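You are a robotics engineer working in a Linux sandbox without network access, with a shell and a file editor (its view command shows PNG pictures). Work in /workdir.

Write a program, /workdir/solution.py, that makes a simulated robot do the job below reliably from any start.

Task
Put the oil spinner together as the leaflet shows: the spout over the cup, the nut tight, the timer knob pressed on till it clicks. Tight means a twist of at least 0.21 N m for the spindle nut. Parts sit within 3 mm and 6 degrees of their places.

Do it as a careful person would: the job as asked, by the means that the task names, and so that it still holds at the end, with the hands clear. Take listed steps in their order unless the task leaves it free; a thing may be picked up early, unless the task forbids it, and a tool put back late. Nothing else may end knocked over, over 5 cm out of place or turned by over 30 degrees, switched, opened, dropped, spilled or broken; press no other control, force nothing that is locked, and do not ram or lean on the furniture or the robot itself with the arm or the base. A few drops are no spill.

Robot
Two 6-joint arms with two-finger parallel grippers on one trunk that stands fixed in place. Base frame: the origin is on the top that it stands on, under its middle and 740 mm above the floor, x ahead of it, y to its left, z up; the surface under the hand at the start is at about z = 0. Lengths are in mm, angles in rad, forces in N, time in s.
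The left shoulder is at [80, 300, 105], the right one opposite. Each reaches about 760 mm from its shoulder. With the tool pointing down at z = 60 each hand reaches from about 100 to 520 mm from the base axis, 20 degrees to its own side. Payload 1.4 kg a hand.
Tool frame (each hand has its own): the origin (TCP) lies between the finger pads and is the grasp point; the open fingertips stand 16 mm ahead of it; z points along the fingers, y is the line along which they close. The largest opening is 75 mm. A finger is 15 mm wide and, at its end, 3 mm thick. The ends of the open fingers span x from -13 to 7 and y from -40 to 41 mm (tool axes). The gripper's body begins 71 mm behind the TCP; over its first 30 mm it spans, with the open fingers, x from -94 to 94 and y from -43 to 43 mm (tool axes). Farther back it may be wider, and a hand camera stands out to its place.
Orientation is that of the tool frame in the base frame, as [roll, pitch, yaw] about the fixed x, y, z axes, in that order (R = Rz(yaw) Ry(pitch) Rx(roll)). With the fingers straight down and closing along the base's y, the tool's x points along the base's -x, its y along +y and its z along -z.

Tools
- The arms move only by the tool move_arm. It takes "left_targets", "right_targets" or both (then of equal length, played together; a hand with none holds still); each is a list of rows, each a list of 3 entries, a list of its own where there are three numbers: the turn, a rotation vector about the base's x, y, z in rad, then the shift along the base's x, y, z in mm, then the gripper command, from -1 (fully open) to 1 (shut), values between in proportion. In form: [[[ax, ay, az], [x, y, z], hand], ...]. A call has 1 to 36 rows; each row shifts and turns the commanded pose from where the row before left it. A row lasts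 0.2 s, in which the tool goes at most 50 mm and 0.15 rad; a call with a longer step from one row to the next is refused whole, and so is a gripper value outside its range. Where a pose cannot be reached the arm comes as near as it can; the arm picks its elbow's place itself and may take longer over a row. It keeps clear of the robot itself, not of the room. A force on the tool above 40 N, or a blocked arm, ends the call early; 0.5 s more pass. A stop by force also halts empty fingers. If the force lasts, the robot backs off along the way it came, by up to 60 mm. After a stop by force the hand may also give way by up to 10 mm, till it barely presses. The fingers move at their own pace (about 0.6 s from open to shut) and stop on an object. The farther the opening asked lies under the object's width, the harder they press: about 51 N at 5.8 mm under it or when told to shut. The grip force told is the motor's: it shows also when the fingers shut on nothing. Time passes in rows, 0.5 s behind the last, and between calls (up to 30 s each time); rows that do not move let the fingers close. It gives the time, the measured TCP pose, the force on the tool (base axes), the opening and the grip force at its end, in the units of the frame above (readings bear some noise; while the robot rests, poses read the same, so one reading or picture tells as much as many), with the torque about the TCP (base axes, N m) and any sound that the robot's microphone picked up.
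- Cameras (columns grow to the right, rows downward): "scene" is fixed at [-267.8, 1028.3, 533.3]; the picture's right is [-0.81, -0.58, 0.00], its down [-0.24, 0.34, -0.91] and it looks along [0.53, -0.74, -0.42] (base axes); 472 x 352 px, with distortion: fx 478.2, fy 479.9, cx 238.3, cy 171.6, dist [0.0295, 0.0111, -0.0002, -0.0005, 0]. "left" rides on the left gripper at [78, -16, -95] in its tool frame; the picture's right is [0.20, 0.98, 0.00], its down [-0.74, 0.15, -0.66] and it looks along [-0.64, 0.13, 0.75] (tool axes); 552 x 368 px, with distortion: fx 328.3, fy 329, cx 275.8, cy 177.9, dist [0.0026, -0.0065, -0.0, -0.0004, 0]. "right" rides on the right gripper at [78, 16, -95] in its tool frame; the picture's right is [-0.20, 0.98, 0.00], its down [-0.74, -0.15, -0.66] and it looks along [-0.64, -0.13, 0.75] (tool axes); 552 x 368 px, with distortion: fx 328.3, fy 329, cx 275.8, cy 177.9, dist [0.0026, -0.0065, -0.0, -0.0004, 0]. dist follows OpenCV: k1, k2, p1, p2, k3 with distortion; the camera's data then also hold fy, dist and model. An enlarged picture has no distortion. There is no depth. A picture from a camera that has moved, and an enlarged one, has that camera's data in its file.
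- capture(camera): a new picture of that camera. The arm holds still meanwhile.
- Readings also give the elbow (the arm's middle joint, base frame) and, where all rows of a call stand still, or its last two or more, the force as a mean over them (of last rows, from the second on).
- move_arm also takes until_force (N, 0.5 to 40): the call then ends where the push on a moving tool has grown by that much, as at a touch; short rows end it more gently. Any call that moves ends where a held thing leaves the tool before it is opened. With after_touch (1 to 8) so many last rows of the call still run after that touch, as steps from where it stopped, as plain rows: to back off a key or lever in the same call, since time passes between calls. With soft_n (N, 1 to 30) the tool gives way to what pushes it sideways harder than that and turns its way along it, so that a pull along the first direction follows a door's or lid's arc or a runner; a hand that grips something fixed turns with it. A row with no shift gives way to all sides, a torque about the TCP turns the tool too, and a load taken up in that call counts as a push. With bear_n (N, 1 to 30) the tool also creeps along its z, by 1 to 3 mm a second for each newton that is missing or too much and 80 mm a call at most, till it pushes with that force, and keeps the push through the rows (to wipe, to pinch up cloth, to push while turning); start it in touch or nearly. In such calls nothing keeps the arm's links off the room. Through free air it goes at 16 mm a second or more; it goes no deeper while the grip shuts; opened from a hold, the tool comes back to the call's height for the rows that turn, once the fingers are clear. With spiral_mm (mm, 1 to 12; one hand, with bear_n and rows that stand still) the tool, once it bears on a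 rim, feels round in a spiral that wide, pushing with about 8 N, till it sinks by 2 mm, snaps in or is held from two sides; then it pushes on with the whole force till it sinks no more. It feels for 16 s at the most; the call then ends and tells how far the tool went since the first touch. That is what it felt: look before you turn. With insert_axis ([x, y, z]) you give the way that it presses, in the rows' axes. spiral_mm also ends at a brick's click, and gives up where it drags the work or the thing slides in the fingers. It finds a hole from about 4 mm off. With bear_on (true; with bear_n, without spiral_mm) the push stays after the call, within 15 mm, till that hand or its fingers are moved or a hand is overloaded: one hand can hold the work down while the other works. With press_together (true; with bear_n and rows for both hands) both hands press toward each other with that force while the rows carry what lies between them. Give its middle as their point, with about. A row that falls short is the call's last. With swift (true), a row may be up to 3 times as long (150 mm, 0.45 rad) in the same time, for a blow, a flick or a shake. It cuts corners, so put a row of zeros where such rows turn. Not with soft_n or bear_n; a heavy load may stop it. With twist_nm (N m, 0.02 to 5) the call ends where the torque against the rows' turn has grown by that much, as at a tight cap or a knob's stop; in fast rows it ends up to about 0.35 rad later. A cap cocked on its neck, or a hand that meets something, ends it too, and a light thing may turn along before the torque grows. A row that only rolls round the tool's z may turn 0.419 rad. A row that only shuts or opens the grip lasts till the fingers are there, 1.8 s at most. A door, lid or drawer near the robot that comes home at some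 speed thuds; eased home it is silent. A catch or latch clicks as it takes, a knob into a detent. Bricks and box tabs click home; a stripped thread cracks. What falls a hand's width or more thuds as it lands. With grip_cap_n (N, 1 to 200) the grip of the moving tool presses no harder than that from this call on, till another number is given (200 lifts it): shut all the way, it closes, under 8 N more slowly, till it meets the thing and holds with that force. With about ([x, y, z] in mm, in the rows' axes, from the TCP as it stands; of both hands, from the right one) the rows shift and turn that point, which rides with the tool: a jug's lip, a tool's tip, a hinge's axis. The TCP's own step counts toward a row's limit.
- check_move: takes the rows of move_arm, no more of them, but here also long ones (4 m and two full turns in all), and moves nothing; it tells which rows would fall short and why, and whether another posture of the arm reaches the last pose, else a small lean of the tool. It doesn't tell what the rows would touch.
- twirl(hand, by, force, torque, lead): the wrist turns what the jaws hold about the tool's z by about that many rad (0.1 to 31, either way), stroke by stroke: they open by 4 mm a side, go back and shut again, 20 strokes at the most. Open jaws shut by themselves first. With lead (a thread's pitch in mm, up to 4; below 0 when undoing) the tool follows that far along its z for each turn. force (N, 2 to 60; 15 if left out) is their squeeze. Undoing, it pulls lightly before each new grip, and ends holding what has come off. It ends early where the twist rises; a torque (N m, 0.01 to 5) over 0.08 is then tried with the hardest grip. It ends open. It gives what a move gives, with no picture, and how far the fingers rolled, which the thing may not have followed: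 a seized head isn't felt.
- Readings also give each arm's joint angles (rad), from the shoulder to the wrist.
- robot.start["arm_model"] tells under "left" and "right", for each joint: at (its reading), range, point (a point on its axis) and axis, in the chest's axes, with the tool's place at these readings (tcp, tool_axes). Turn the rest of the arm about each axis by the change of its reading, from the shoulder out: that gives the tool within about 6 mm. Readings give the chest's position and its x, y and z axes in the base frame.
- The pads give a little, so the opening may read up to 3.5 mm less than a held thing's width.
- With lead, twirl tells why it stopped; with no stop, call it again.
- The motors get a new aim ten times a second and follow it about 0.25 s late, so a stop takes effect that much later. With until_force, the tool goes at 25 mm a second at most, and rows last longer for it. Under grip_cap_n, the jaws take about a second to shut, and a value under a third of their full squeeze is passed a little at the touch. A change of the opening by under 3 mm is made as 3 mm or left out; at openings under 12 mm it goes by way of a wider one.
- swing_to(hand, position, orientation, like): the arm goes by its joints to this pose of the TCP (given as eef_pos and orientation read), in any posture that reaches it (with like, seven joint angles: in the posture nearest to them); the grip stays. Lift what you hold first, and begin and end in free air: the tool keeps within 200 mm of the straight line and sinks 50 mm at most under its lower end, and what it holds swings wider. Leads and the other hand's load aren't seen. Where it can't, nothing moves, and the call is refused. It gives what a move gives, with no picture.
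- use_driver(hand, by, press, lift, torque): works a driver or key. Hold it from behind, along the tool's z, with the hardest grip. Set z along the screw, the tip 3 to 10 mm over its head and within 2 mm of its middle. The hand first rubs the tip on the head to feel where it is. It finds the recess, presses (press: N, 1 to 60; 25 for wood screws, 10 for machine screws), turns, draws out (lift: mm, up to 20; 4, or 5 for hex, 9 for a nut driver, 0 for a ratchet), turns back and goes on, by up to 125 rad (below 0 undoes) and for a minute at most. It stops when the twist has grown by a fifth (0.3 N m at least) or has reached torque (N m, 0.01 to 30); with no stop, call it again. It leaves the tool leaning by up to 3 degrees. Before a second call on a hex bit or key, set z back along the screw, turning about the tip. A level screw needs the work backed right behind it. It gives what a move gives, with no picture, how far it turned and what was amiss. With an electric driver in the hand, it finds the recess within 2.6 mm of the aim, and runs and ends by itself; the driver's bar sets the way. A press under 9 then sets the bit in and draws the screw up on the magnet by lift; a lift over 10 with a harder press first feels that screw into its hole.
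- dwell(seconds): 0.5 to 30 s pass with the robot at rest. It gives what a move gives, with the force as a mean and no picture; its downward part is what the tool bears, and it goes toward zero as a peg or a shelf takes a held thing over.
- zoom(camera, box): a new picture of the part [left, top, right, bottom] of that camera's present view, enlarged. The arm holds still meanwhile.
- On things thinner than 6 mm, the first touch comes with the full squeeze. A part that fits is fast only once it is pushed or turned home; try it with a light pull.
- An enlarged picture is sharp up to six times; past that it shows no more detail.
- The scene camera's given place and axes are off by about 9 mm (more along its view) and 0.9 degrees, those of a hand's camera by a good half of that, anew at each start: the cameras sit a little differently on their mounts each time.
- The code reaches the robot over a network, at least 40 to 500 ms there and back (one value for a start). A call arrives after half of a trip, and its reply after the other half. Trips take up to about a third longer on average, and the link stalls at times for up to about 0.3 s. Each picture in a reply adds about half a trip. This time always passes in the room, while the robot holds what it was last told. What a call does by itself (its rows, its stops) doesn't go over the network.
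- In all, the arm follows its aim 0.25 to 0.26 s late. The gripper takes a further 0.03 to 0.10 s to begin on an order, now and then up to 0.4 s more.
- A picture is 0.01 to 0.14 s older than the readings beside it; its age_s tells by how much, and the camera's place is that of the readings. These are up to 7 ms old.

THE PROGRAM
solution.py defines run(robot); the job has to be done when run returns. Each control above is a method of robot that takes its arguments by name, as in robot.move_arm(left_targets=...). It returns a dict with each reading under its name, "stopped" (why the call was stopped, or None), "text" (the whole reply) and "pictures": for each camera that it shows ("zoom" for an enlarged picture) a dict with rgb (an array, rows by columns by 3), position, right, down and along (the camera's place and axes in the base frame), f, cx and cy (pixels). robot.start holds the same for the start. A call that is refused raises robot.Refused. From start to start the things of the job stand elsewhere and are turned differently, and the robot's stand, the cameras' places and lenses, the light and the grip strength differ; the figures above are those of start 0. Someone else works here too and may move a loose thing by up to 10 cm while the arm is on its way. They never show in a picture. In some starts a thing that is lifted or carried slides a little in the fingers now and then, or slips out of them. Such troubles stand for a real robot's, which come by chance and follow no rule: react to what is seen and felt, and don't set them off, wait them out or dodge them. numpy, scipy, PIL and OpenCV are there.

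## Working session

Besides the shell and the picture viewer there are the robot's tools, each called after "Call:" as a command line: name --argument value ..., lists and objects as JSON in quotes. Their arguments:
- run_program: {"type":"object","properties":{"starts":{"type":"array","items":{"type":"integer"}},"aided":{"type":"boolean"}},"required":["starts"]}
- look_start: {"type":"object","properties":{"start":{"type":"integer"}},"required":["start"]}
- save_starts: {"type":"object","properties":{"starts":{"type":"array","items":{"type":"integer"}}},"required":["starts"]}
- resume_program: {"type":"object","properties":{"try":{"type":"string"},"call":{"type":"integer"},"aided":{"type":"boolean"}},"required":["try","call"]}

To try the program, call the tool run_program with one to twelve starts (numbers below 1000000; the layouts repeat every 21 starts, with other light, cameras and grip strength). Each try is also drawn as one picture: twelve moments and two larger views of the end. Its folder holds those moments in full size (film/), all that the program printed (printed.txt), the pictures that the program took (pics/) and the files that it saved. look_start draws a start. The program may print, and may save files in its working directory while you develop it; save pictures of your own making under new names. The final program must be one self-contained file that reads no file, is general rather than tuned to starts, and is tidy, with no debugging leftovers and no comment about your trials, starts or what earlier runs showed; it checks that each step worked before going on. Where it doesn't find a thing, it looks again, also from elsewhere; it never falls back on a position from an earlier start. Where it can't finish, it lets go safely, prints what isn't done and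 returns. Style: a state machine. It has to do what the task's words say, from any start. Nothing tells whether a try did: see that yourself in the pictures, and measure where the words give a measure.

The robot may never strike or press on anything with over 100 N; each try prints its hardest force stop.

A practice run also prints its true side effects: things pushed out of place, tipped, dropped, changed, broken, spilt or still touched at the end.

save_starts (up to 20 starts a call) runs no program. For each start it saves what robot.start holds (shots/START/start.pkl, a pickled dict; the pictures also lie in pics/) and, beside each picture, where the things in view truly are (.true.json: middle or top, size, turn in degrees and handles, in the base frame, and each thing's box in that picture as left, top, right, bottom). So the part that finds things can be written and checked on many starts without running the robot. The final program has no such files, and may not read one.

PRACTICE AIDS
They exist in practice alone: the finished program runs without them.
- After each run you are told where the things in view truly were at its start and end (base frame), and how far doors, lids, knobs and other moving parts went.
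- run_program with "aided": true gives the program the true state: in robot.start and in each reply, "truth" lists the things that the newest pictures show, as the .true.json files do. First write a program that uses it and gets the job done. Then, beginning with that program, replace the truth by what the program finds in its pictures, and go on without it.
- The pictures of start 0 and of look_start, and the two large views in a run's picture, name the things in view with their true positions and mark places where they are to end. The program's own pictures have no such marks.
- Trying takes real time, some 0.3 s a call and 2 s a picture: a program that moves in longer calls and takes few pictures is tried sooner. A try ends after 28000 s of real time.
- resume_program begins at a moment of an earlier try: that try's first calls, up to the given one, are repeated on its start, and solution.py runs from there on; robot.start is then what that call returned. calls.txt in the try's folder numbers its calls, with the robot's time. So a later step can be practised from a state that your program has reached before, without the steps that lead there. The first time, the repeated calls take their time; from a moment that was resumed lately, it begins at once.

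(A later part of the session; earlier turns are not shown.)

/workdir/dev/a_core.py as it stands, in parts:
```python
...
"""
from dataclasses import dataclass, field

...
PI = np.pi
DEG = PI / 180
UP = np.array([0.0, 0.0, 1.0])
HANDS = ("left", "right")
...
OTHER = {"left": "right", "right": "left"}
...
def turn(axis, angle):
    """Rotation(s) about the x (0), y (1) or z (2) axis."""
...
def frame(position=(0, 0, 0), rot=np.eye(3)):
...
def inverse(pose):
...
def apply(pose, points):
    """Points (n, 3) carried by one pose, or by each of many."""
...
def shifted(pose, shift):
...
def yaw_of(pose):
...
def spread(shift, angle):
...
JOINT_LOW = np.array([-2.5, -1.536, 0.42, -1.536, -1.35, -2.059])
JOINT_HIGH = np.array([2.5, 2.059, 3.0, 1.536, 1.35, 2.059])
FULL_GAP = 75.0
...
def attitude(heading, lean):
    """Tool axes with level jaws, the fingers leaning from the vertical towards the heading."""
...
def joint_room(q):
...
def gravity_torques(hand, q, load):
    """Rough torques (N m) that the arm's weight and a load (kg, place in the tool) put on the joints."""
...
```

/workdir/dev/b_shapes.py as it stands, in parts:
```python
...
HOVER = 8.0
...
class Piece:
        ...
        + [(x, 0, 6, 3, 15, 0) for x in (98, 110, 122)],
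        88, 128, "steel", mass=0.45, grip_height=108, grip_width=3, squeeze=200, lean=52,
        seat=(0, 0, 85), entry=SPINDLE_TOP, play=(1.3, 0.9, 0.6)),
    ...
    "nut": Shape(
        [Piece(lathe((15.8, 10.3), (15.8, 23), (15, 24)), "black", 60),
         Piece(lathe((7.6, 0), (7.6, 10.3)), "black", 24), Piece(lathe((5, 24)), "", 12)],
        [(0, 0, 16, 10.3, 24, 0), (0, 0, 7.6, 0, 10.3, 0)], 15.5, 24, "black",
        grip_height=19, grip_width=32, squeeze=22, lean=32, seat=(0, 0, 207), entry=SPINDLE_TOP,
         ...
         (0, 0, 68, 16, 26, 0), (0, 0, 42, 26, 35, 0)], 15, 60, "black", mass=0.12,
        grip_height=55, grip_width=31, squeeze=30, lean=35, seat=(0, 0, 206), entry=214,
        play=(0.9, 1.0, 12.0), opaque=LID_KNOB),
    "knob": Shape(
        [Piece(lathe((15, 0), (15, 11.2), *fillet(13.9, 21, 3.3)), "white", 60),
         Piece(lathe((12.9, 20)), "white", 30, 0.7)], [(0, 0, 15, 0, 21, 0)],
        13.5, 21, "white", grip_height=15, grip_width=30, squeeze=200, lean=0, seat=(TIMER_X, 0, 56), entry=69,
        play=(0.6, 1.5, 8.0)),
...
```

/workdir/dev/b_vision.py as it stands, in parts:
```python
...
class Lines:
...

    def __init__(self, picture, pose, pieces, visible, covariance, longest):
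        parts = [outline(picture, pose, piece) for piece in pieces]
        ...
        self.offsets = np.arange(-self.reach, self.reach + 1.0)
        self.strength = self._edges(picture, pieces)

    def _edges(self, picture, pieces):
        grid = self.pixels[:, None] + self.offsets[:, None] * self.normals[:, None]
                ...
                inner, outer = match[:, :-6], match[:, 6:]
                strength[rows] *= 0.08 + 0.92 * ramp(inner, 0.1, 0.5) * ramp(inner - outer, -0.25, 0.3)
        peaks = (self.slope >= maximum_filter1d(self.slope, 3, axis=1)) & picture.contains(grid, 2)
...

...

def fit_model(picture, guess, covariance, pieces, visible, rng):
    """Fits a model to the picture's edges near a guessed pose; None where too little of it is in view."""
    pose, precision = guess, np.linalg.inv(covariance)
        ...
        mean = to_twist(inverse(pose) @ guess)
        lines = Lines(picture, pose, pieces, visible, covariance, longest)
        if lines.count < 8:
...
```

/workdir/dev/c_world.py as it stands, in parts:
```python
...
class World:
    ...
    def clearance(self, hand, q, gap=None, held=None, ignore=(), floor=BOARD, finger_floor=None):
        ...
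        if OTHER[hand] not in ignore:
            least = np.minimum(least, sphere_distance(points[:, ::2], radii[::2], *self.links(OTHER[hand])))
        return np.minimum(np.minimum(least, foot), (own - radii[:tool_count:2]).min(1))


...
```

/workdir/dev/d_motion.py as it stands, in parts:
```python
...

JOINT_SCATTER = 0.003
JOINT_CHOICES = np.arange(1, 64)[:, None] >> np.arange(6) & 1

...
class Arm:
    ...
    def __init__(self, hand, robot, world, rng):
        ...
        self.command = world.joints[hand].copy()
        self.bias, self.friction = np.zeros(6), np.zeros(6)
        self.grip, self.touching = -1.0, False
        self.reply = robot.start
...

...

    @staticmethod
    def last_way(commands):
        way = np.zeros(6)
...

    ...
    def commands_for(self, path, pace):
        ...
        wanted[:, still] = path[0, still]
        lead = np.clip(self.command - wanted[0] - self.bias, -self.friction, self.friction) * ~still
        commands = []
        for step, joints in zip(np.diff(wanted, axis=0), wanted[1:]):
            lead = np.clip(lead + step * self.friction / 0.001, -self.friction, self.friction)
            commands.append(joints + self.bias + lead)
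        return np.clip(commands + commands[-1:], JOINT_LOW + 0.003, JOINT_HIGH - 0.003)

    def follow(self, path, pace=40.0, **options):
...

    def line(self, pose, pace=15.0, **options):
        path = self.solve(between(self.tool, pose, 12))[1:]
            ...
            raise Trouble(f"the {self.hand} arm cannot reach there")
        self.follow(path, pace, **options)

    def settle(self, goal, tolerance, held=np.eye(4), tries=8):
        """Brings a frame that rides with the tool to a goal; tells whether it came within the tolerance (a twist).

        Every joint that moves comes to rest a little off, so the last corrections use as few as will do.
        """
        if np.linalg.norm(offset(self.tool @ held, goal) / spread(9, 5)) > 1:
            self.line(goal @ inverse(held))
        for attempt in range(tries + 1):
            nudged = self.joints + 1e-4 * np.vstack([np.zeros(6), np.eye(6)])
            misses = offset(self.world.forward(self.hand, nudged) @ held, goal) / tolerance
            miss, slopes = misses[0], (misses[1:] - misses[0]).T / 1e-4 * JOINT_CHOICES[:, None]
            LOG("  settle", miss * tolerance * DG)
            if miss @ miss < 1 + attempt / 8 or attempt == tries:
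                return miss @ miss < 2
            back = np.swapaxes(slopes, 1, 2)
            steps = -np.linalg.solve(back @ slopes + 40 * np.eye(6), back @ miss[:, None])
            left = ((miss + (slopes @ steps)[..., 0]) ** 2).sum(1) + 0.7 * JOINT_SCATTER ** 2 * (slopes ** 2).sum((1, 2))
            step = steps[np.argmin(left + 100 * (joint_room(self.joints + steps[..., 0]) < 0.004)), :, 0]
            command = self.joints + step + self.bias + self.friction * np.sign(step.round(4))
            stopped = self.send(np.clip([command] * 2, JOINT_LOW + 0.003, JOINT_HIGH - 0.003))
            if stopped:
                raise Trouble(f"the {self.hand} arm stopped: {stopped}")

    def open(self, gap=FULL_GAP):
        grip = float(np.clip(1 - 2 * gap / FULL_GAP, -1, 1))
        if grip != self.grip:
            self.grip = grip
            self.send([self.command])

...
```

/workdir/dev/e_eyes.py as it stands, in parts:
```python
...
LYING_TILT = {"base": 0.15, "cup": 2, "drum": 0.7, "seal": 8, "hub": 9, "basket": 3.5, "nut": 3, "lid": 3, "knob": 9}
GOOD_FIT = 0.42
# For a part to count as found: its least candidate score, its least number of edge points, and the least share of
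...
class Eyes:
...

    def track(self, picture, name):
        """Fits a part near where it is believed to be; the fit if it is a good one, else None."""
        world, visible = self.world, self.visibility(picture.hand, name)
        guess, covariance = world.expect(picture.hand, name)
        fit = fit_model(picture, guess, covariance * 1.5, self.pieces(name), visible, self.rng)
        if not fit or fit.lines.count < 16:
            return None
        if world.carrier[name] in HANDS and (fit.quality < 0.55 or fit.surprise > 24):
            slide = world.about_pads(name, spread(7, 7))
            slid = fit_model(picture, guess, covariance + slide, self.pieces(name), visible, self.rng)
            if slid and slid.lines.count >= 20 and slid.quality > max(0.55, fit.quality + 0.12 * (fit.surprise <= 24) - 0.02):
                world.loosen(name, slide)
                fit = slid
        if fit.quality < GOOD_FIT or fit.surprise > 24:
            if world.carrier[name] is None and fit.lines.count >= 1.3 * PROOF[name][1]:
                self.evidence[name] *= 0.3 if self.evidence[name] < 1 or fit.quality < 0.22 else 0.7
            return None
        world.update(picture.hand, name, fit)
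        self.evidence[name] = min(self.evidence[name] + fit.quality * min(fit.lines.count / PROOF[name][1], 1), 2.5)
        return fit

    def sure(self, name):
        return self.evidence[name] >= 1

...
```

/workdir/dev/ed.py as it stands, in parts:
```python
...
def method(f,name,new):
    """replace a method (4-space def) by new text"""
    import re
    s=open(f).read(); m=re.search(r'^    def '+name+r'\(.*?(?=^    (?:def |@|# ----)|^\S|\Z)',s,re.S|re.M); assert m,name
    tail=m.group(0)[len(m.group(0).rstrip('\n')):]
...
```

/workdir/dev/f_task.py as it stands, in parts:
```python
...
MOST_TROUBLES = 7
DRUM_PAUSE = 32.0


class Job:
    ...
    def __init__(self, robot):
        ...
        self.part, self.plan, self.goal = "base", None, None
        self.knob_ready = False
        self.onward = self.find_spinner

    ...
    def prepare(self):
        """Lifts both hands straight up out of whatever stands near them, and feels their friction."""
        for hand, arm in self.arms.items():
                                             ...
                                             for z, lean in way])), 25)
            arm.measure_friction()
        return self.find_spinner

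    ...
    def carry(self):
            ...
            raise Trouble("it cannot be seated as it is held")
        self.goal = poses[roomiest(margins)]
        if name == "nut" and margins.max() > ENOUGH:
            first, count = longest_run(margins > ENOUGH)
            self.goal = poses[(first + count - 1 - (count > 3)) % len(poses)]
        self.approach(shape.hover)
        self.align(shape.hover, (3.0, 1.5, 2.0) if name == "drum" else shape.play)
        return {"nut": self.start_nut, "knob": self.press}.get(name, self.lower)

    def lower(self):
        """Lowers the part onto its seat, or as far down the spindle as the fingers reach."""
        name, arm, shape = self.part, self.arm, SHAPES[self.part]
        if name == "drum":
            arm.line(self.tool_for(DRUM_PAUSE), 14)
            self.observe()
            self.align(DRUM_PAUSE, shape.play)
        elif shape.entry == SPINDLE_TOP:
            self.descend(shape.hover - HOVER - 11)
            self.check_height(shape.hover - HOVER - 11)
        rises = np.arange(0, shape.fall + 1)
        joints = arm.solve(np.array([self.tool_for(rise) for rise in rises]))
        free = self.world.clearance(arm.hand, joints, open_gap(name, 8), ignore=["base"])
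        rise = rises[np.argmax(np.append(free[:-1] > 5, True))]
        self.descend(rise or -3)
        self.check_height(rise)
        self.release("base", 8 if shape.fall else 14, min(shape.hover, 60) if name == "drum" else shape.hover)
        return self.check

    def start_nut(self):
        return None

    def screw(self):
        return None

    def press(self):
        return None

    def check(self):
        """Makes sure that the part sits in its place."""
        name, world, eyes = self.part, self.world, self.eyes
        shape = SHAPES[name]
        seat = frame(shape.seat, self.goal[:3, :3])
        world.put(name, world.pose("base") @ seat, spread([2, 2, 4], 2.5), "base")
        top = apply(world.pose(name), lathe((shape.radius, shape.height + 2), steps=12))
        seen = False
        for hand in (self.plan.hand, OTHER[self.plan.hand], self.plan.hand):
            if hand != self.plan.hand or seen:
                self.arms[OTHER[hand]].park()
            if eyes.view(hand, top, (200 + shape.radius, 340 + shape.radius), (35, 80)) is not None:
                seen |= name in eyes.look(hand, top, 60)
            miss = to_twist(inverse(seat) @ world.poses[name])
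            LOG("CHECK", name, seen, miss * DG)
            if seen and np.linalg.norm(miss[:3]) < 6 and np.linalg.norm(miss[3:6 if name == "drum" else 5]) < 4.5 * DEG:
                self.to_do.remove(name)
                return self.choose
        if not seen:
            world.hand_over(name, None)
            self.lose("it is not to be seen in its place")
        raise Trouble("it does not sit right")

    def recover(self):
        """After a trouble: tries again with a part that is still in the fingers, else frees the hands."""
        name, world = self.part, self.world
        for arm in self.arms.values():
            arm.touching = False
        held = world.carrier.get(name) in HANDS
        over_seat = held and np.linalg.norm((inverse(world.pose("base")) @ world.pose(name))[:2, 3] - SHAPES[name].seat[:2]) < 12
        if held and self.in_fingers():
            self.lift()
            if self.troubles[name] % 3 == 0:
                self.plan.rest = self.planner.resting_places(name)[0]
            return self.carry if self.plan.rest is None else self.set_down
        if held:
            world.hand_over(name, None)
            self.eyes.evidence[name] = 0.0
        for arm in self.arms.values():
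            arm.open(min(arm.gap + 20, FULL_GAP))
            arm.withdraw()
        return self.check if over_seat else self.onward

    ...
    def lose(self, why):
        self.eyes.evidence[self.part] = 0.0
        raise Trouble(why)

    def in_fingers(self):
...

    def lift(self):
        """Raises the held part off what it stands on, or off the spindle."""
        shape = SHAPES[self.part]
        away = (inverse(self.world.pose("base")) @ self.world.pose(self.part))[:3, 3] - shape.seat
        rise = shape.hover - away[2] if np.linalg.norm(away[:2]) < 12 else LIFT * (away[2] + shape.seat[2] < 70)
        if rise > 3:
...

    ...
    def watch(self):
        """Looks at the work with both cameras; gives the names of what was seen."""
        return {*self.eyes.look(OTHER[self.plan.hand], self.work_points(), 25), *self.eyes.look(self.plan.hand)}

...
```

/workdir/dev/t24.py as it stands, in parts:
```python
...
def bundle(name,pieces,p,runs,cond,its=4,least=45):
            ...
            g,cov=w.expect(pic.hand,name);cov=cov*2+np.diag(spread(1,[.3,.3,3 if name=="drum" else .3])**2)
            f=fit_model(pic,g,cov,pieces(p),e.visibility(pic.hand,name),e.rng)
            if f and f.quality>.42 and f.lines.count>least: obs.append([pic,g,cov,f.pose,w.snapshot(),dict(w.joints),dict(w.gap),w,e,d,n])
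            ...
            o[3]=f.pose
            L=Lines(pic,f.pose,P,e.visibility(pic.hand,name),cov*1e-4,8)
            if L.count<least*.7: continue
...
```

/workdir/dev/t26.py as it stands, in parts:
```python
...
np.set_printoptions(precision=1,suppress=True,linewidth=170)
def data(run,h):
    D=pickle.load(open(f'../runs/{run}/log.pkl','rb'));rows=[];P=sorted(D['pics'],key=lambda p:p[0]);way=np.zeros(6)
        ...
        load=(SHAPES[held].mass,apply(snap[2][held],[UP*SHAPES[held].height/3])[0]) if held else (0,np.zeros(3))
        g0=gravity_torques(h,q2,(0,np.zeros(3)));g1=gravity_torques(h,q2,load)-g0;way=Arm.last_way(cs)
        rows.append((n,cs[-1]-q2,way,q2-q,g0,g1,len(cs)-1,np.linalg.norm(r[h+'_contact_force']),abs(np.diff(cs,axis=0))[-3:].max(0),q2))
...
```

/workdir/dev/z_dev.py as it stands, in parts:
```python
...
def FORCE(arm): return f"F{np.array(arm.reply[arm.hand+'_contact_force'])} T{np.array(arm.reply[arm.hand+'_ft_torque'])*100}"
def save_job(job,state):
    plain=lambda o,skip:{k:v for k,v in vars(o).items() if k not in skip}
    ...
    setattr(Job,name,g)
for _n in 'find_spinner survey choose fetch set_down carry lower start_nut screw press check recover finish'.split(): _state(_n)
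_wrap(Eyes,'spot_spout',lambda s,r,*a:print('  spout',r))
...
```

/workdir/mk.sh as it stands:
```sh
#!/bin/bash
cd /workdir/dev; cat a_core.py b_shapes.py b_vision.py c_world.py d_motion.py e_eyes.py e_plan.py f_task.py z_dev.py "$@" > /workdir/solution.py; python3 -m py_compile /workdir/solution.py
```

```bash
cd /workdir/dev; python3 - <<'E'
from ed import *
f='b_vision.py'
sub(f,'def __init__(self, picture, pose, pieces, visible, covariance, longest):','def __init__(self, picture, pose, pieces, visible, covariance, longest, off_colour):')
sub(f,'self.strength = self._edges(picture, pieces)','self.strength = self._edges(picture, pieces, off_colour)')
sub(f,'def _edges(self, picture, pieces):','def _edges(self, picture, pieces, off_colour):')
sub(f,'strength[rows] *= 0.08 + 0.92 * ramp(inner, 0.1, 0.5) * ramp(inner - outer, -0.25, 0.3)','strength[rows] *= off_colour + (1 - off_colour) * ramp(inner, 0.1, 0.5) * ramp(inner - outer, -0.25, 0.3)')
sub(f,'''def fit_model(picture, guess, covariance, pieces, visible, rng):
    """Fits a model to the picture's edges near a guessed pose; None where too little of it is in view."""''','''def fit_model(picture, guess, covariance, pieces, visible, rng, off_colour=0.08):
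    """Fits a model to the picture's edges near a guessed pose; None where too little of it is in view.

    off_colour is how much an edge counts where the colour inside it is not the piece's own.
    """''')
sub(f,'Lines(picture, pose, pieces, visible, covariance, longest)','Lines(picture, pose, pieces, visible, covariance, longest, off_colour)')
E
sed -i 's/e.visibility(pic.hand,name),e.rng)/e.visibility(pic.hand,name),e.rng,.7)/; s/cov\*1e-4,8)/cov*1e-4,8,.7)/' t24.py
cat > t27.py <<'E'
from t24 import *
runs=['016_start0','016_start15','016_start2','016_start18']
def kp(p):
    r0,h1,r1,r2,H,f=p;return [Piece(lathe((r0,0),(r1,h1),*fillet(r2,H,f)),'white',60),Piece(lathe((r2-1,H-1)),'white',30,.7)]
def npc(p):
    r,h0,b0,b1,rs,rh=p;return [Piece(lathe((r-b0,h0),(r,h0+b0),(r,24-b1),(r-b1,24)),'black',60),Piece(lathe((rs,0),(rs,h0)),'black',24),Piece(lathe((rh,24)),'',12)]
if sys.argv[1]=='knob':
    p,obs=bundle('knob',kp,np.array([15,8,14.8,13.9,21,3]),runs,lambda w,n,d:n>36 and n<{'016_start0':104,'016_start15':66,'016_start2':110,'016_start18':69}[d],least=30);show(obs,kp(p),[0,0,3],6,'../m1.png')
else:
    p,obs=bundle('nut',npc,np.array([15.8,10.3,.8,1,7.6,5]),runs[:1]+runs[2:3],lambda w,n,d:n>104 and n<178,least=30);show(obs,npc(p),[0,-8,5],6,'../m2.png')
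E
export OMP_NUM_THREADS=1; python3 t27.py knob > /tmp/k.txt 2>&1 & python3 t27.py nut; wait; cat /tmp/k.txt; python3 ../mont.py ../m1.png 1 1 ../m1.png ../m2.png
```

```text
38
[15.8  9.7  0.6  0.6  7.8  4.3] 0.796
[15.8  9.9  0.6  0.6  7.8  4.3] 0.848
[15.8  9.9  0.6  0.6  7.8  4.2] 0.85
[15.8  9.9  0.6  0.6  7.8  4.2] 0.851
[0.  0.1 0.1 0.1 0.  0.1]
74
[15.   4.6 15.  14.4 21.3  5.2] 0.805
[15.   6.  15.  14.4 21.4  5.5] 0.829
[15.1  8.1 14.9 14.4 21.3  5.4] 0.829
[15.1 10.2 14.8 14.4 21.3  5.4] 0.827
[0.1 1.5 0.1 0.  0.1 0.2]
```

View /workdir/m1.png

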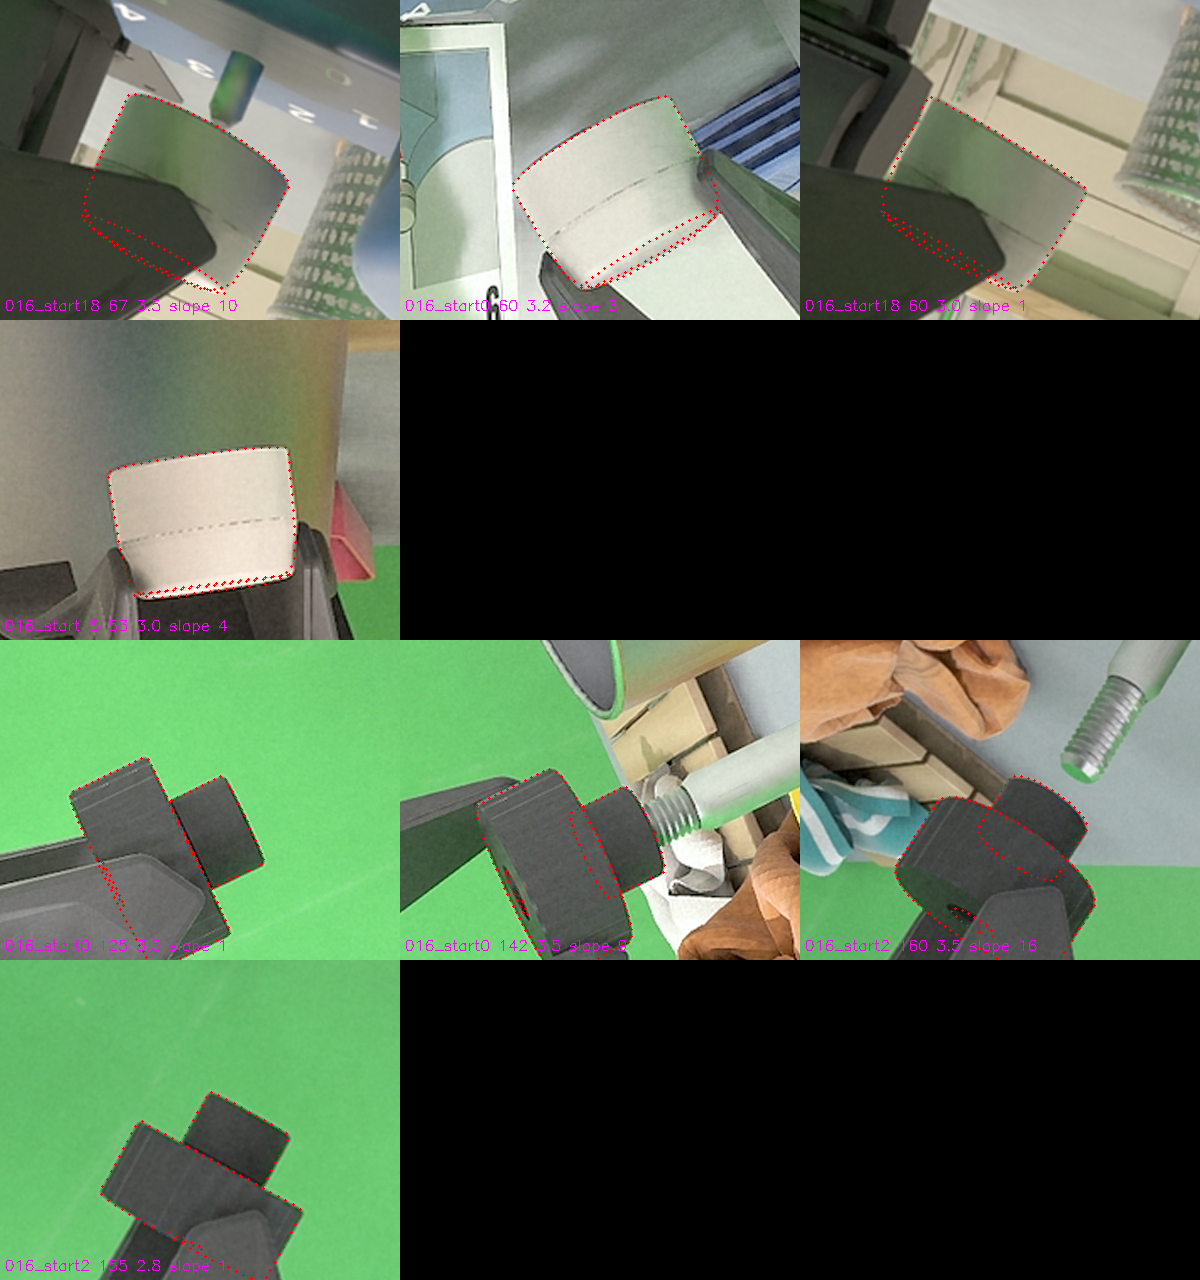

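```bash
cd /workdir/dev; python3 - <<'E'
from ed import *
import re
f='b_shapes.py'
sub(f,'''lathe((15.8, 10.3), (15.8, 23), (15, 24))''','''lathe((15.2, 9.9), (15.8, 10.5), (15.8, 23.4), (15.2, 24))''')
sub(f,'''lathe((7.6, 0), (7.6, 10.3)), "black", 24), Piece(lathe((5, 24))''','''lathe((7.8, 0), (7.8, 9.9)), "black", 24), Piece(lathe((4.2, 24))''')
sub(f,'[(0, 0, 16, 10.3, 24, 0), (0, 0, 7.6, 0, 10.3, 0)]','[(0, 0, 16, 10, 24, 0), (0, 0, 7.8, 0, 10, 0)]')
sub(f,'lathe((15, 0), (15, 11.2), *fillet(13.9, 21, 3.3))','lathe((15, 0), (15, 12), (13.2, 20), (12, 21))')
sub(f,'lathe((12.9, 20))','lathe((12.7, 20.5))')
sub(f,'grip_height=15, grip_width=30','grip_height=13, grip_width=30');sub(f,'seat=(TIMER_X, 0, 56)','seat=(TIMER_X, 0, 60.5)')
sub(f,'mass=0.45','mass=0.35')
sub(f,'entry=214,','entry=213,')
f='c_world.py'
sub(f,'radii[::2], *self.links(OTHER[hand])))','radii[::2], *self.links(OTHER[hand])) - 12)')
f='e_eyes.py'
method(f,'track','''
    def track(self, picture, name):
        """Fits a part near where it is believed to be; the fit if it is a good one, else None."""
        world, visible = self.world, self.visibility(picture.hand, name)
        guess, covariance = world.expect(picture.hand, name)
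        lying = world.carrier[name] is None and not (name == "base" and self.sure(name))
        fit = fit_model(picture, guess, covariance * 1.5, self.pieces(name), visible, self.rng, 0.3 if lying else 0.65)
        if not fit or fit.lines.count < 16:
            return None
        if world.carrier[name] in HANDS and (fit.quality < 0.58 or fit.surprise > 24):
            slide = world.about_pads(name, spread(7, 7))
            slid = fit_model(picture, guess, covariance + slide, self.pieces(name), visible, self.rng, 0.5)
            if slid and slid.lines.count >= 38 and slid.quality > max(0.6, fit.quality + 0.15 * (fit.surprise <= 24) - 0.02):
                world.loosen(name, slide)
                fit = slid
        if fit.quality < GOOD_FIT or fit.surprise > 24:
            if world.carrier[name] is None and fit.lines.count >= 1.3 * PROOF[name][1]:
                self.evidence[name] *= 0.3 if self.evidence[name] < 1 or fit.quality < 0.25 else 0.7
            return None
        world.update(picture.hand, name, fit)
        self.evidence[name] = min(self.evidence[name] + fit.quality * min(fit.lines.count / PROOF[name][1], 1), 2.5)
        return fit
''')
sub(f,'GOOD_FIT = 0.42','GOOD_FIT = 0.46')
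f='d_motion.py'
sub(f,'JOINT_SCATTER = 0.003\n','''STIFFNESS = np.array([80.0, 80.0, 80.0, 10.0, 10.0, 10.0])
FRICTION = np.array([4.5, 4.5, 4.5, 9.0, 8.5, 11.0]) / 1000
FRICTION_PER_TORQUE = np.array([0.0, 1.9, 1.85, 6.0, 15.0, 0.0]) / 1000
JOINT_SCATTER = 0.003
''')
sub(f,'''        self.bias, self.friction = np.zeros(6), np.zeros(6)
''','''        self.bias, self.extra_friction, self.command_doubt = np.zeros((3, 6))
        self.sounds = ""
''')
method(f,'send','''
    def yielding(self, q):
        """How far a command must lead the joints to bear the load, and how much more it takes to move them."""
        bare, loaded = (gravity_torques(self.hand, q, load) for load in ((0, np.zeros(3)), self.world.load(self.hand)))
        return self.bias + (bare - loaded) / STIFFNESS, FRICTION + FRICTION_PER_TORQUE * abs(loaded) + self.extra_friction

    def slopes(self, measure):
        """Some measure of the tool's pose, and how it changes with each joint."""
        values = measure(self.world.forward(self.hand, self.joints + 1e-4 * np.vstack([np.zeros(6), np.eye(6)])))
        return values[0], (values[1:] - values[0]).T / 1e-4

    def send(self, commands, **options):
        """Plays joint commands."""
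        commands = np.vstack([self.command, np.clip(commands, JOINT_LOW + 0.003, JOINT_HIGH - 0.003)])
        rows, aims = [], []
        for index, (spin, shift) in enumerate(zip(*steps_of(forward(self.hand, commands)))):
            parts = int(max(np.linalg.norm(spin) / 0.148, np.linalg.norm(shift) / 49)) + 1
            rows += [[(spin / parts).tolist(), (shift / parts).tolist(), self.grip]] * parts
            aims += list(np.linspace(commands[index], commands[index + 1], parts + 1)[1:])
        before = self.joints
        for first in range(0, len(rows), 36):
            self.reply = self.robot.move_arm(**{self.hand + "_targets": rows[first:first + 36]}, **options)
            for hand in HANDS:
                self.world.read(hand, joint_reading(hand, self.reply), self.reply[hand + "_finger_gap"])
            text = self.reply["text"]
            self.sounds += " ".join(re.findall(r"heard: (.*)", text))
            self.command = aims[first:first + 36][-1]
            short = re.search(r"out of reach.*?row (\\d+)", text)
            if self.reply["stopped"] or short:
                self.command = aims[first + int(short[1]) - 1] if short else self.joints + self.yielding(self.joints)[0]
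                self.command_doubt[:] = 0.04 ** 2
                raise Trouble(f"the {self.hand} arm stopped: {self.reply['stopped'] or 'out of reach'}")
            leant = re.search(self.hand + r" [\\w ]*leant on something, up to (\\d+)", text)
            if leant and int(leant[1]) > self.leaning + 2:
                self.leaning = int(leant[1])
                raise Trouble(f"the {self.hand} arm met something")
            self.leaning *= bool(leant)
        if not self.touching:
            self.learn(commands, self.joints - before)

    def learn(self, commands, moved):
        """Learns from the lag that a free move has left. After a stop, the robot's own aim is what is in doubt."""
        way = np.zeros(6)
        for step in np.diff(commands, axis=0):
            way = np.where(abs(step) > 0.001, np.sign(step), way)
        sag, friction = self.yielding(self.joints)
        lag = self.command - self.joints - sag
        slid = moved * way > JOINT_SCATTER
        news = np.where(slid, lag - friction * way, lag - np.clip(lag, -friction, friction))
        blame = self.command_doubt / (self.command_doubt + 0.006 ** 2)
        self.command = self.command - blame * news
        self.command_doubt *= 1 - blame * slid
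        self.bias += 0.3 * (1 - blame) * news
        self.extra_friction += 0.06 * (1 - blame) * slid * way * news.clip(-0.01, 0.01)
        self.extra_friction = self.extra_friction.clip(-0.6 * FRICTION, 3 * FRICTION)
''')
s=open(f).read()
s=re.sub(r'    @staticmethod\n    def last_way.*?(?=    def commands_for)','',s,flags=re.S)
s=s.replace('self.grip, self.touching = -1.0, False','self.grip, self.touching, self.leaning = -1.0, False, 0')
open(f,'w').write(s)
sub(f,'''        lead = np.clip(self.command - wanted[0] - self.bias, -self.friction, self.friction) * ~still
        commands = []
        for step, joints in zip(np.diff(wanted, axis=0), wanted[1:]):
            lead = np.clip(lead + step * self.friction / 0.001, -self.friction, self.friction)
            commands.append(joints + self.bias + lead)
        return np.clip(commands + commands[-1:], JOINT_LOW + 0.003, JOINT_HIGH - 0.003)
''','''        sag, friction = self.yielding(wanted)
        leads = [np.clip((self.command - wanted[0] - sag[0]) / friction[0], -1, 1) * ~still]
        for step in np.diff(wanted, axis=0):
            leads.append(np.clip(leads[-1] + step / 0.001, -1, 1))
        commands = wanted + sag + friction * leads
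        return np.vstack([commands[1:], commands[-1]])
''')
method(f,'follow','''
    def follow(self, path, pace=40.0):
        self.send(self.commands_for(np.vstack([self.joints, path]), pace))
''')
sub(f,'def line(self, pose, pace=15.0, **options):','def line(self, pose, pace=15.0):');sub(f,'self.follow(path, pace, **options)','self.follow(path, pace)')
method(f,'settle','''
    def settle(self, goal, tolerance, held=np.eye(4), tries=8):
        """Brings a frame that rides with the tool to a goal, within a tolerance (a twist) if it can.

        Every joint that moves comes to rest a little off, so the last corrections use as few as will do.
        """
        if np.linalg.norm(offset(self.tool @ held, goal) / np.maximum(spread(9, 5), tolerance)) > 1:
            self.line(goal @ inverse(held))
        for attempt in range(tries):
            miss, slopes = self.slopes(lambda tools: offset(tools @ held, goal) / tolerance)
            LOG("  settle", miss * tolerance * DG)
            if miss @ miss < 1 + attempt / 8:
                return
            slopes = slopes * JOINT_CHOICES[:, None]
            back = np.swapaxes(slopes, 1, 2)
            steps = -np.linalg.solve(back @ slopes + 40 * np.eye(6), back @ miss[:, None])
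            left = ((miss + (slopes @ steps)[..., 0]) ** 2).sum(1) + JOINT_SCATTER ** 2 * (slopes ** 2).sum((1, 2))
            step = steps[np.argmin(left + 100 * (joint_room(self.joints + steps[..., 0]) < 0.004)), :, 0]
            sag, friction = self.yielding(self.joints)
            self.send([self.joints + step + sag + friction * np.sign(step.round(4))] * 2)

    def push(self, joints, point, force):
        """Presses a point of the tool straight down with some force, from joint angles at which it just touches."""
        lead = -force / 1000 * self.slopes(lambda tools: apply(tools, [point])[:, 0])[1][2] / STIFFNESS
        sag, friction = self.yielding(joints)
        command = joints + sag + lead + np.clip(lead, -friction, friction)
        self.send([(self.command + command) / 2, command, command])
''')
sub('a_core.py','from dataclasses import','import re\nfrom dataclasses import')
f='e_plan.py'
method(f,'stroke','''
    def stroke(self):
        """The hand, lean and first and last heading of the longest clockwise sweep round the nut."""
        options, leans = [], np.arange(20, 66, 5) * DEG
        lean, heading = np.meshgrid(leans, HEADINGS, indexing="ij")
        seat = self.world.position("base") + (SHAPES["nut"].seat[2] + SHAPES["nut"].grip_height) * UP
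        tools = frame(seat, attitude(heading, lean)) @ frame(-PAD)
        for hand in HANDS:
            margins = self.margins(hand, "nut", [tools, shifted(tools, 8 * UP)], open_gap("nut", 14), 6)
            for row, margin in zip(leans, margins):
                first, count = longest_run(margin > 6)
                span = min(count - 1, 26) * 6 * DEG
                middle = HEADINGS[first] + (count - 1) * 3 * DEG
                options.append((span - 0.5 * row, hand, row, middle + span / 2, middle - span / 2))
        return max(options)[1:]
''')
f='f_task.py'
sub(f,'''        """Lifts both hands straight up out of whatever stands near them, and feels their friction."""''','''        """Lifts both hands straight up out of whatever stands near them."""''')
sub(f,'''            arm.measure_friction()
''','')
sub(f,'''        if name == "nut" and margins.max() > ENOUGH:
            first, count = longest_run(margins > ENOUGH)
            self.goal = poses[(first + count - 1 - (count > 3)) % len(poses)]
''','')
sub(f,'''        self.align(shape.hover, (3.0, 1.5, 2.0) if name == "drum" else shape.play)
        return {"nut": self.start_nut, "knob": self.press}.get(name, self.lower)
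''','''        if name == "drum":
            self.align(shape.hover, (3.0, 1.5, 2.0))
            arm.line(self.tool_for(DRUM_PAUSE), 14)
            self.observe()
        return self.enter

    def enter(self):
        """Lines the part up and lowers it past the edge that it must clear; where it lands on that, it tries anew."""
        name, shape = self.part, SHAPES[self.part]
        edge = FORK_RISE if name == "drum" else shape.hover - HOVER
        above, goal = DRUM_PAUSE if name == "drum" else edge + 5, self.goal
        for attempt in range(7):
            aside = (attempt > 1) * shape.play[0] * turn(2, 2.4 * attempt)[0]
            self.goal = shifted(goal, aside)
            self.align(above, shape.play)
            self.goal = goal
            self.descend(-3 if name == "drum" else edge - 9)
            self.watch()
            LOG("entered", self.miss(edge) * DG)
            if self.miss(edge)[2] < (-7 if name == "drum" else -3.7):
                return self.press if name == "knob" else self.lower
            self.check_grip()
            self.arm.line(shifted(self.arm.tool, -self.miss(above)[2] * UP), 8)
            self.arm.touching = False
        raise Trouble("it does not go in")
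''')
sub(f,'DRUM_PAUSE = 32.0\n','DRUM_PAUSE = 31.0\nFORK_RISE = 12.0\nNUT_PITCH = 1.3\nTIGHT = 0.21\n')
method(f,'lower','''
    def lower(self):
        """Lowers the part onto its seat, or as far down the spindle as the fingers reach, and lets go."""
        name, arm, shape = self.part, self.arm, SHAPES[self.part]
        if shape.entry == SPINDLE_TOP and name not in ("drum", "nut"):
            rises = np.arange(0, shape.fall + 1)
            joints = arm.solve(np.array([self.tool_for(rise) for rise in rises]))
            free = self.world.clearance(arm.hand, joints, open_gap(name, 8), ignore=["base"])
            rise = rises[np.argmax(np.append(free[:-1] > 5, True))]
            arm.line(self.tool_for(rise or -2), 10)
            LOG("lowered", rise, self.miss(rise) * DG, FORCE(arm))
            if self.miss(rise)[2] > 6:
                raise Trouble("it sticks on the spindle")
        self.release("base", 8 if shape.fall else 14, min(shape.hover, 60) if name == "drum" else shape.hover)
        return self.screw if name == "nut" else self.check
''')
s=open(f).read()
s=s.replace('''    def start_nut(self):
        return None

''','')
s=re.sub(r'    def check_height.*?(?=    def touch_down)','',s,flags=re.S)
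open(f,'w').write(s)
method(f,'screw','''
    def screw(self):
        """Turns the nut down stroke by stroke. A light grip slips on it once it is tight, which spares the thread."""
        world, shape = self.world, SHAPES["nut"]
        self.plan.hand, lean, first, last = self.planner.stroke()
        LOG("stroke", self.plan.hand, lean / DEG, first / DEG, last / DEG)
        arm, gap, squeeze, twists = self.arm, open_gap("nut", 14), 13.0, []

        def grips(headings, rise=0.0):
            middle = [*world.position("base")[:2], world.position("nut")[2] + shape.grip_height + rise]
            return frame(middle, attitude(headings, lean)) @ frame(-PAD)

        self.arms[OTHER[arm.hand]].park()
        arm.open(gap)
        arm.go(grips(first, 24))
        for stroke in range(36):
            if stroke % 4 == 0 and "nut" not in self.eyes.look(arm.hand):
                world.loosen("nut", np.diag(spread([1, 1, 3], 1) ** 2))
                if "nut" not in self.eyes.look(arm.hand):
                    self.lose("it is not on the spindle")
            arm.settle(grips(first), spread([3, 3, 2.5], 4))
            arm.touching = True
            arm.close(squeeze)
            self.check_grip()
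            arm.follow(arm.solve(grips(np.linspace(first, last, 14)[1:], -1)), 46)
            twists.append(arm.reply[arm.hand + "_ft_torque"][2])
            LOG("turn", stroke, squeeze, self.miss(0)[:3], FORCE(arm), offset(arm.tool, grips(last)) * DG, TRUTH("nut"))
            arm.open(gap)
            arm.touching = False
            down = self.miss(0)[2] < 2.5
            if down and twists[-1] - min(twists[:3] + [0.1]) > 1.5 * TIGHT:
                arm.line(grips(last, 24))
                arm.withdraw()
                return self.check
            sunk = np.clip(self.miss(0)[2], 0, NUT_PITCH * (first - last) / (2 * PI))
            squeeze += 2.0 * (sunk < 0.2)
            world.poses["nut"] = shifted(world.poses["nut"], -sunk * UP)
            world.loosen("nut", np.diag(spread([0.1, 0.1, 0.5], 0.2) ** 2))
            arm.follow(arm.solve(grips(np.linspace(last, first, 14)[1:])), 46)
        raise Trouble("it does not get tight")
''')
method(f,'press','''
    def press(self):
        """Pushes the knob straight down, harder and harder, until it clicks."""
        arm = self.arm
        joints, middle = arm.joints, apply(self.world.poses["knob"], [10 * UP])[0]
        arm.sounds = ""
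        for force in range(8, 37, 4):
            arm.push(joints, middle, force)
            LOG("push", force, self.miss(0) * DG, FORCE(arm))
            clicked = "snap" in arm.sounds or "click" in arm.sounds
            if clicked:
                break
        arm.push(joints, middle, 0)
        if not clicked:
            raise Trouble("it does not click")
        self.release("base", 14, SHAPES["knob"].hover + 8)
        return self.check
''')
sub(f,'''        return {*self.eyes.look(OTHER[self.plan.hand], self.work_points(), 25), *self.eyes.look(self.plan.hand)}''','''        return {*self.eyes.look(self.plan.hand), *self.eyes.look(OTHER[self.plan.hand], self.work_points(), 25)}''')
sub(f,'''        arm.touching = False
        self.world.hand_over(name, carrier)
''','''        arm.touching = False
        arm.bias[:] = 0
        self.world.hand_over(name, carrier)
''')
sub(f,'''        self.eyes.evidence[self.part] = 0.0
        raise Trouble(why)
''','''        """Gives up the belief about where the part is; it will be looked for on the table, from there on."""
        world, name = self.world, self.part
        world.put(name, frame([*world.position(name)[:2], BOARD / 2], turn(2, yaw_of(world.pose(name)))), lying_doubt(name, 12))
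        self.eyes.evidence[name] = 0.0
        raise Trouble(why)
''')
method(f,'recover','''
    def recover(self):
        """After a trouble: tries again with a part that is still in the fingers, else frees the hands."""
        name, world = self.part, self.world
        for arm in self.arms.values():
            arm.touching = False
        if world.carrier.get(name) in HANDS:
            self.check_grip()
            self.lift()
            if self.troubles[name] % 3 == 0:
                self.plan.rest = self.planner.resting_places(name)[0]
            return self.carry if self.plan.rest is None else self.set_down
        for arm in self.arms.values():
            arm.open(min(arm.gap + 20, FULL_GAP))
            arm.withdraw()
        if name != "base" and name in world.poses and np.linalg.norm(self.from_seat()[:2]) < 12 and not self.checked:
            return self.screw if name == "nut" else self.check
        return self.onward
''')
sub(f,'''        away = (inverse(self.world.pose("base")) @ self.world.pose(self.part))[:3, 3] - shape.seat
''','''        away = self.from_seat()
''')
sub(f,'''    def lift(self):''','''    def from_seat(self):
        return (inverse(self.world.pose("base")) @ self.world.pose(self.part))[:3, 3] - SHAPES[self.part].seat

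    def lift(self):''')
sub(f,'''        self.knob_ready = False
        self.onward''','''        self.knob_ready, self.checked = False, True
        self.onward''')
sub(f,'''        self.goal = poses[roomiest(margins)]
        self.approach''','''        self.goal, self.checked = poses[roomiest(margins)], False
        self.approach''')
sub(f,'''        if not seen:
            world.hand_over(name, None)
            self.lose''','''        self.checked = True
        if not seen:
            self.lose''')
sub(f,'''                self.to_do.remove(name)
''','''                self.to_do.remove(name)
                self.checked = True
''')
sub('z_dev.py',"carry lower start_nut screw","carry enter lower screw")
sub('z_dev.py',"def save_job","def TRUTH(n):\n    t=SPY.truth.get(n);return t and (t['centre'],t['yaw'],t['tilt'])\ndef save_job")
sub('t26.py','way=Arm.last_way(cs)','way=last_way(cs)');sub('t26.py','def data(','def last_way(c):\n    way=np.zeros(6)\n    for s in np.diff(c,axis=0): way=np.where(abs(s)>.001,np.sign(s),way)\n    return way\ndef data(')
E
sed -n '/def open/,/def held/p' d_motion.py; echo 'LIMIT=1900' > x.py; cd ..; ./mk.sh x.py; python3 -m pyflakes solution.py 2>&1 | head; grep -h "out of reach" runs/016*/log.txt | head -2 | cut -c1-260
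```

```text
    def open(self, gap=FULL_GAP):
        grip = float(np.clip(1 - 2 * gap / FULL_GAP, -1, 1))
        if grip != self.grip:
            self.grip = grip
            self.send([self.command])

    def close(self, force):
        self.grip = 1.0
        for _ in range(3):
            gap = self.gap
            self.send([self.command] * 2, grip_cap_n=float(force))
            if self.reply[self.hand + "_gripper_force"] > 0.6 * min(force, 40) or abs(self.gap - gap) < 0.3:
                return

    def held(self):
python3.13: No module named pyflakes
  #2 move_arm STOP None ['left hand out of reach, approached as far as the arm can: row 4 (row 4: joint 4 at its end (1 is at the shoulder); short by 5.0 mm and 0.035 rad)']
  #85 move_arm STOP None ['left hand out of reach, approached as far as the arm can: row 10 (row 10: the arm would meet the other arm; short by 8.0 mm and 0.07 rad)']
```

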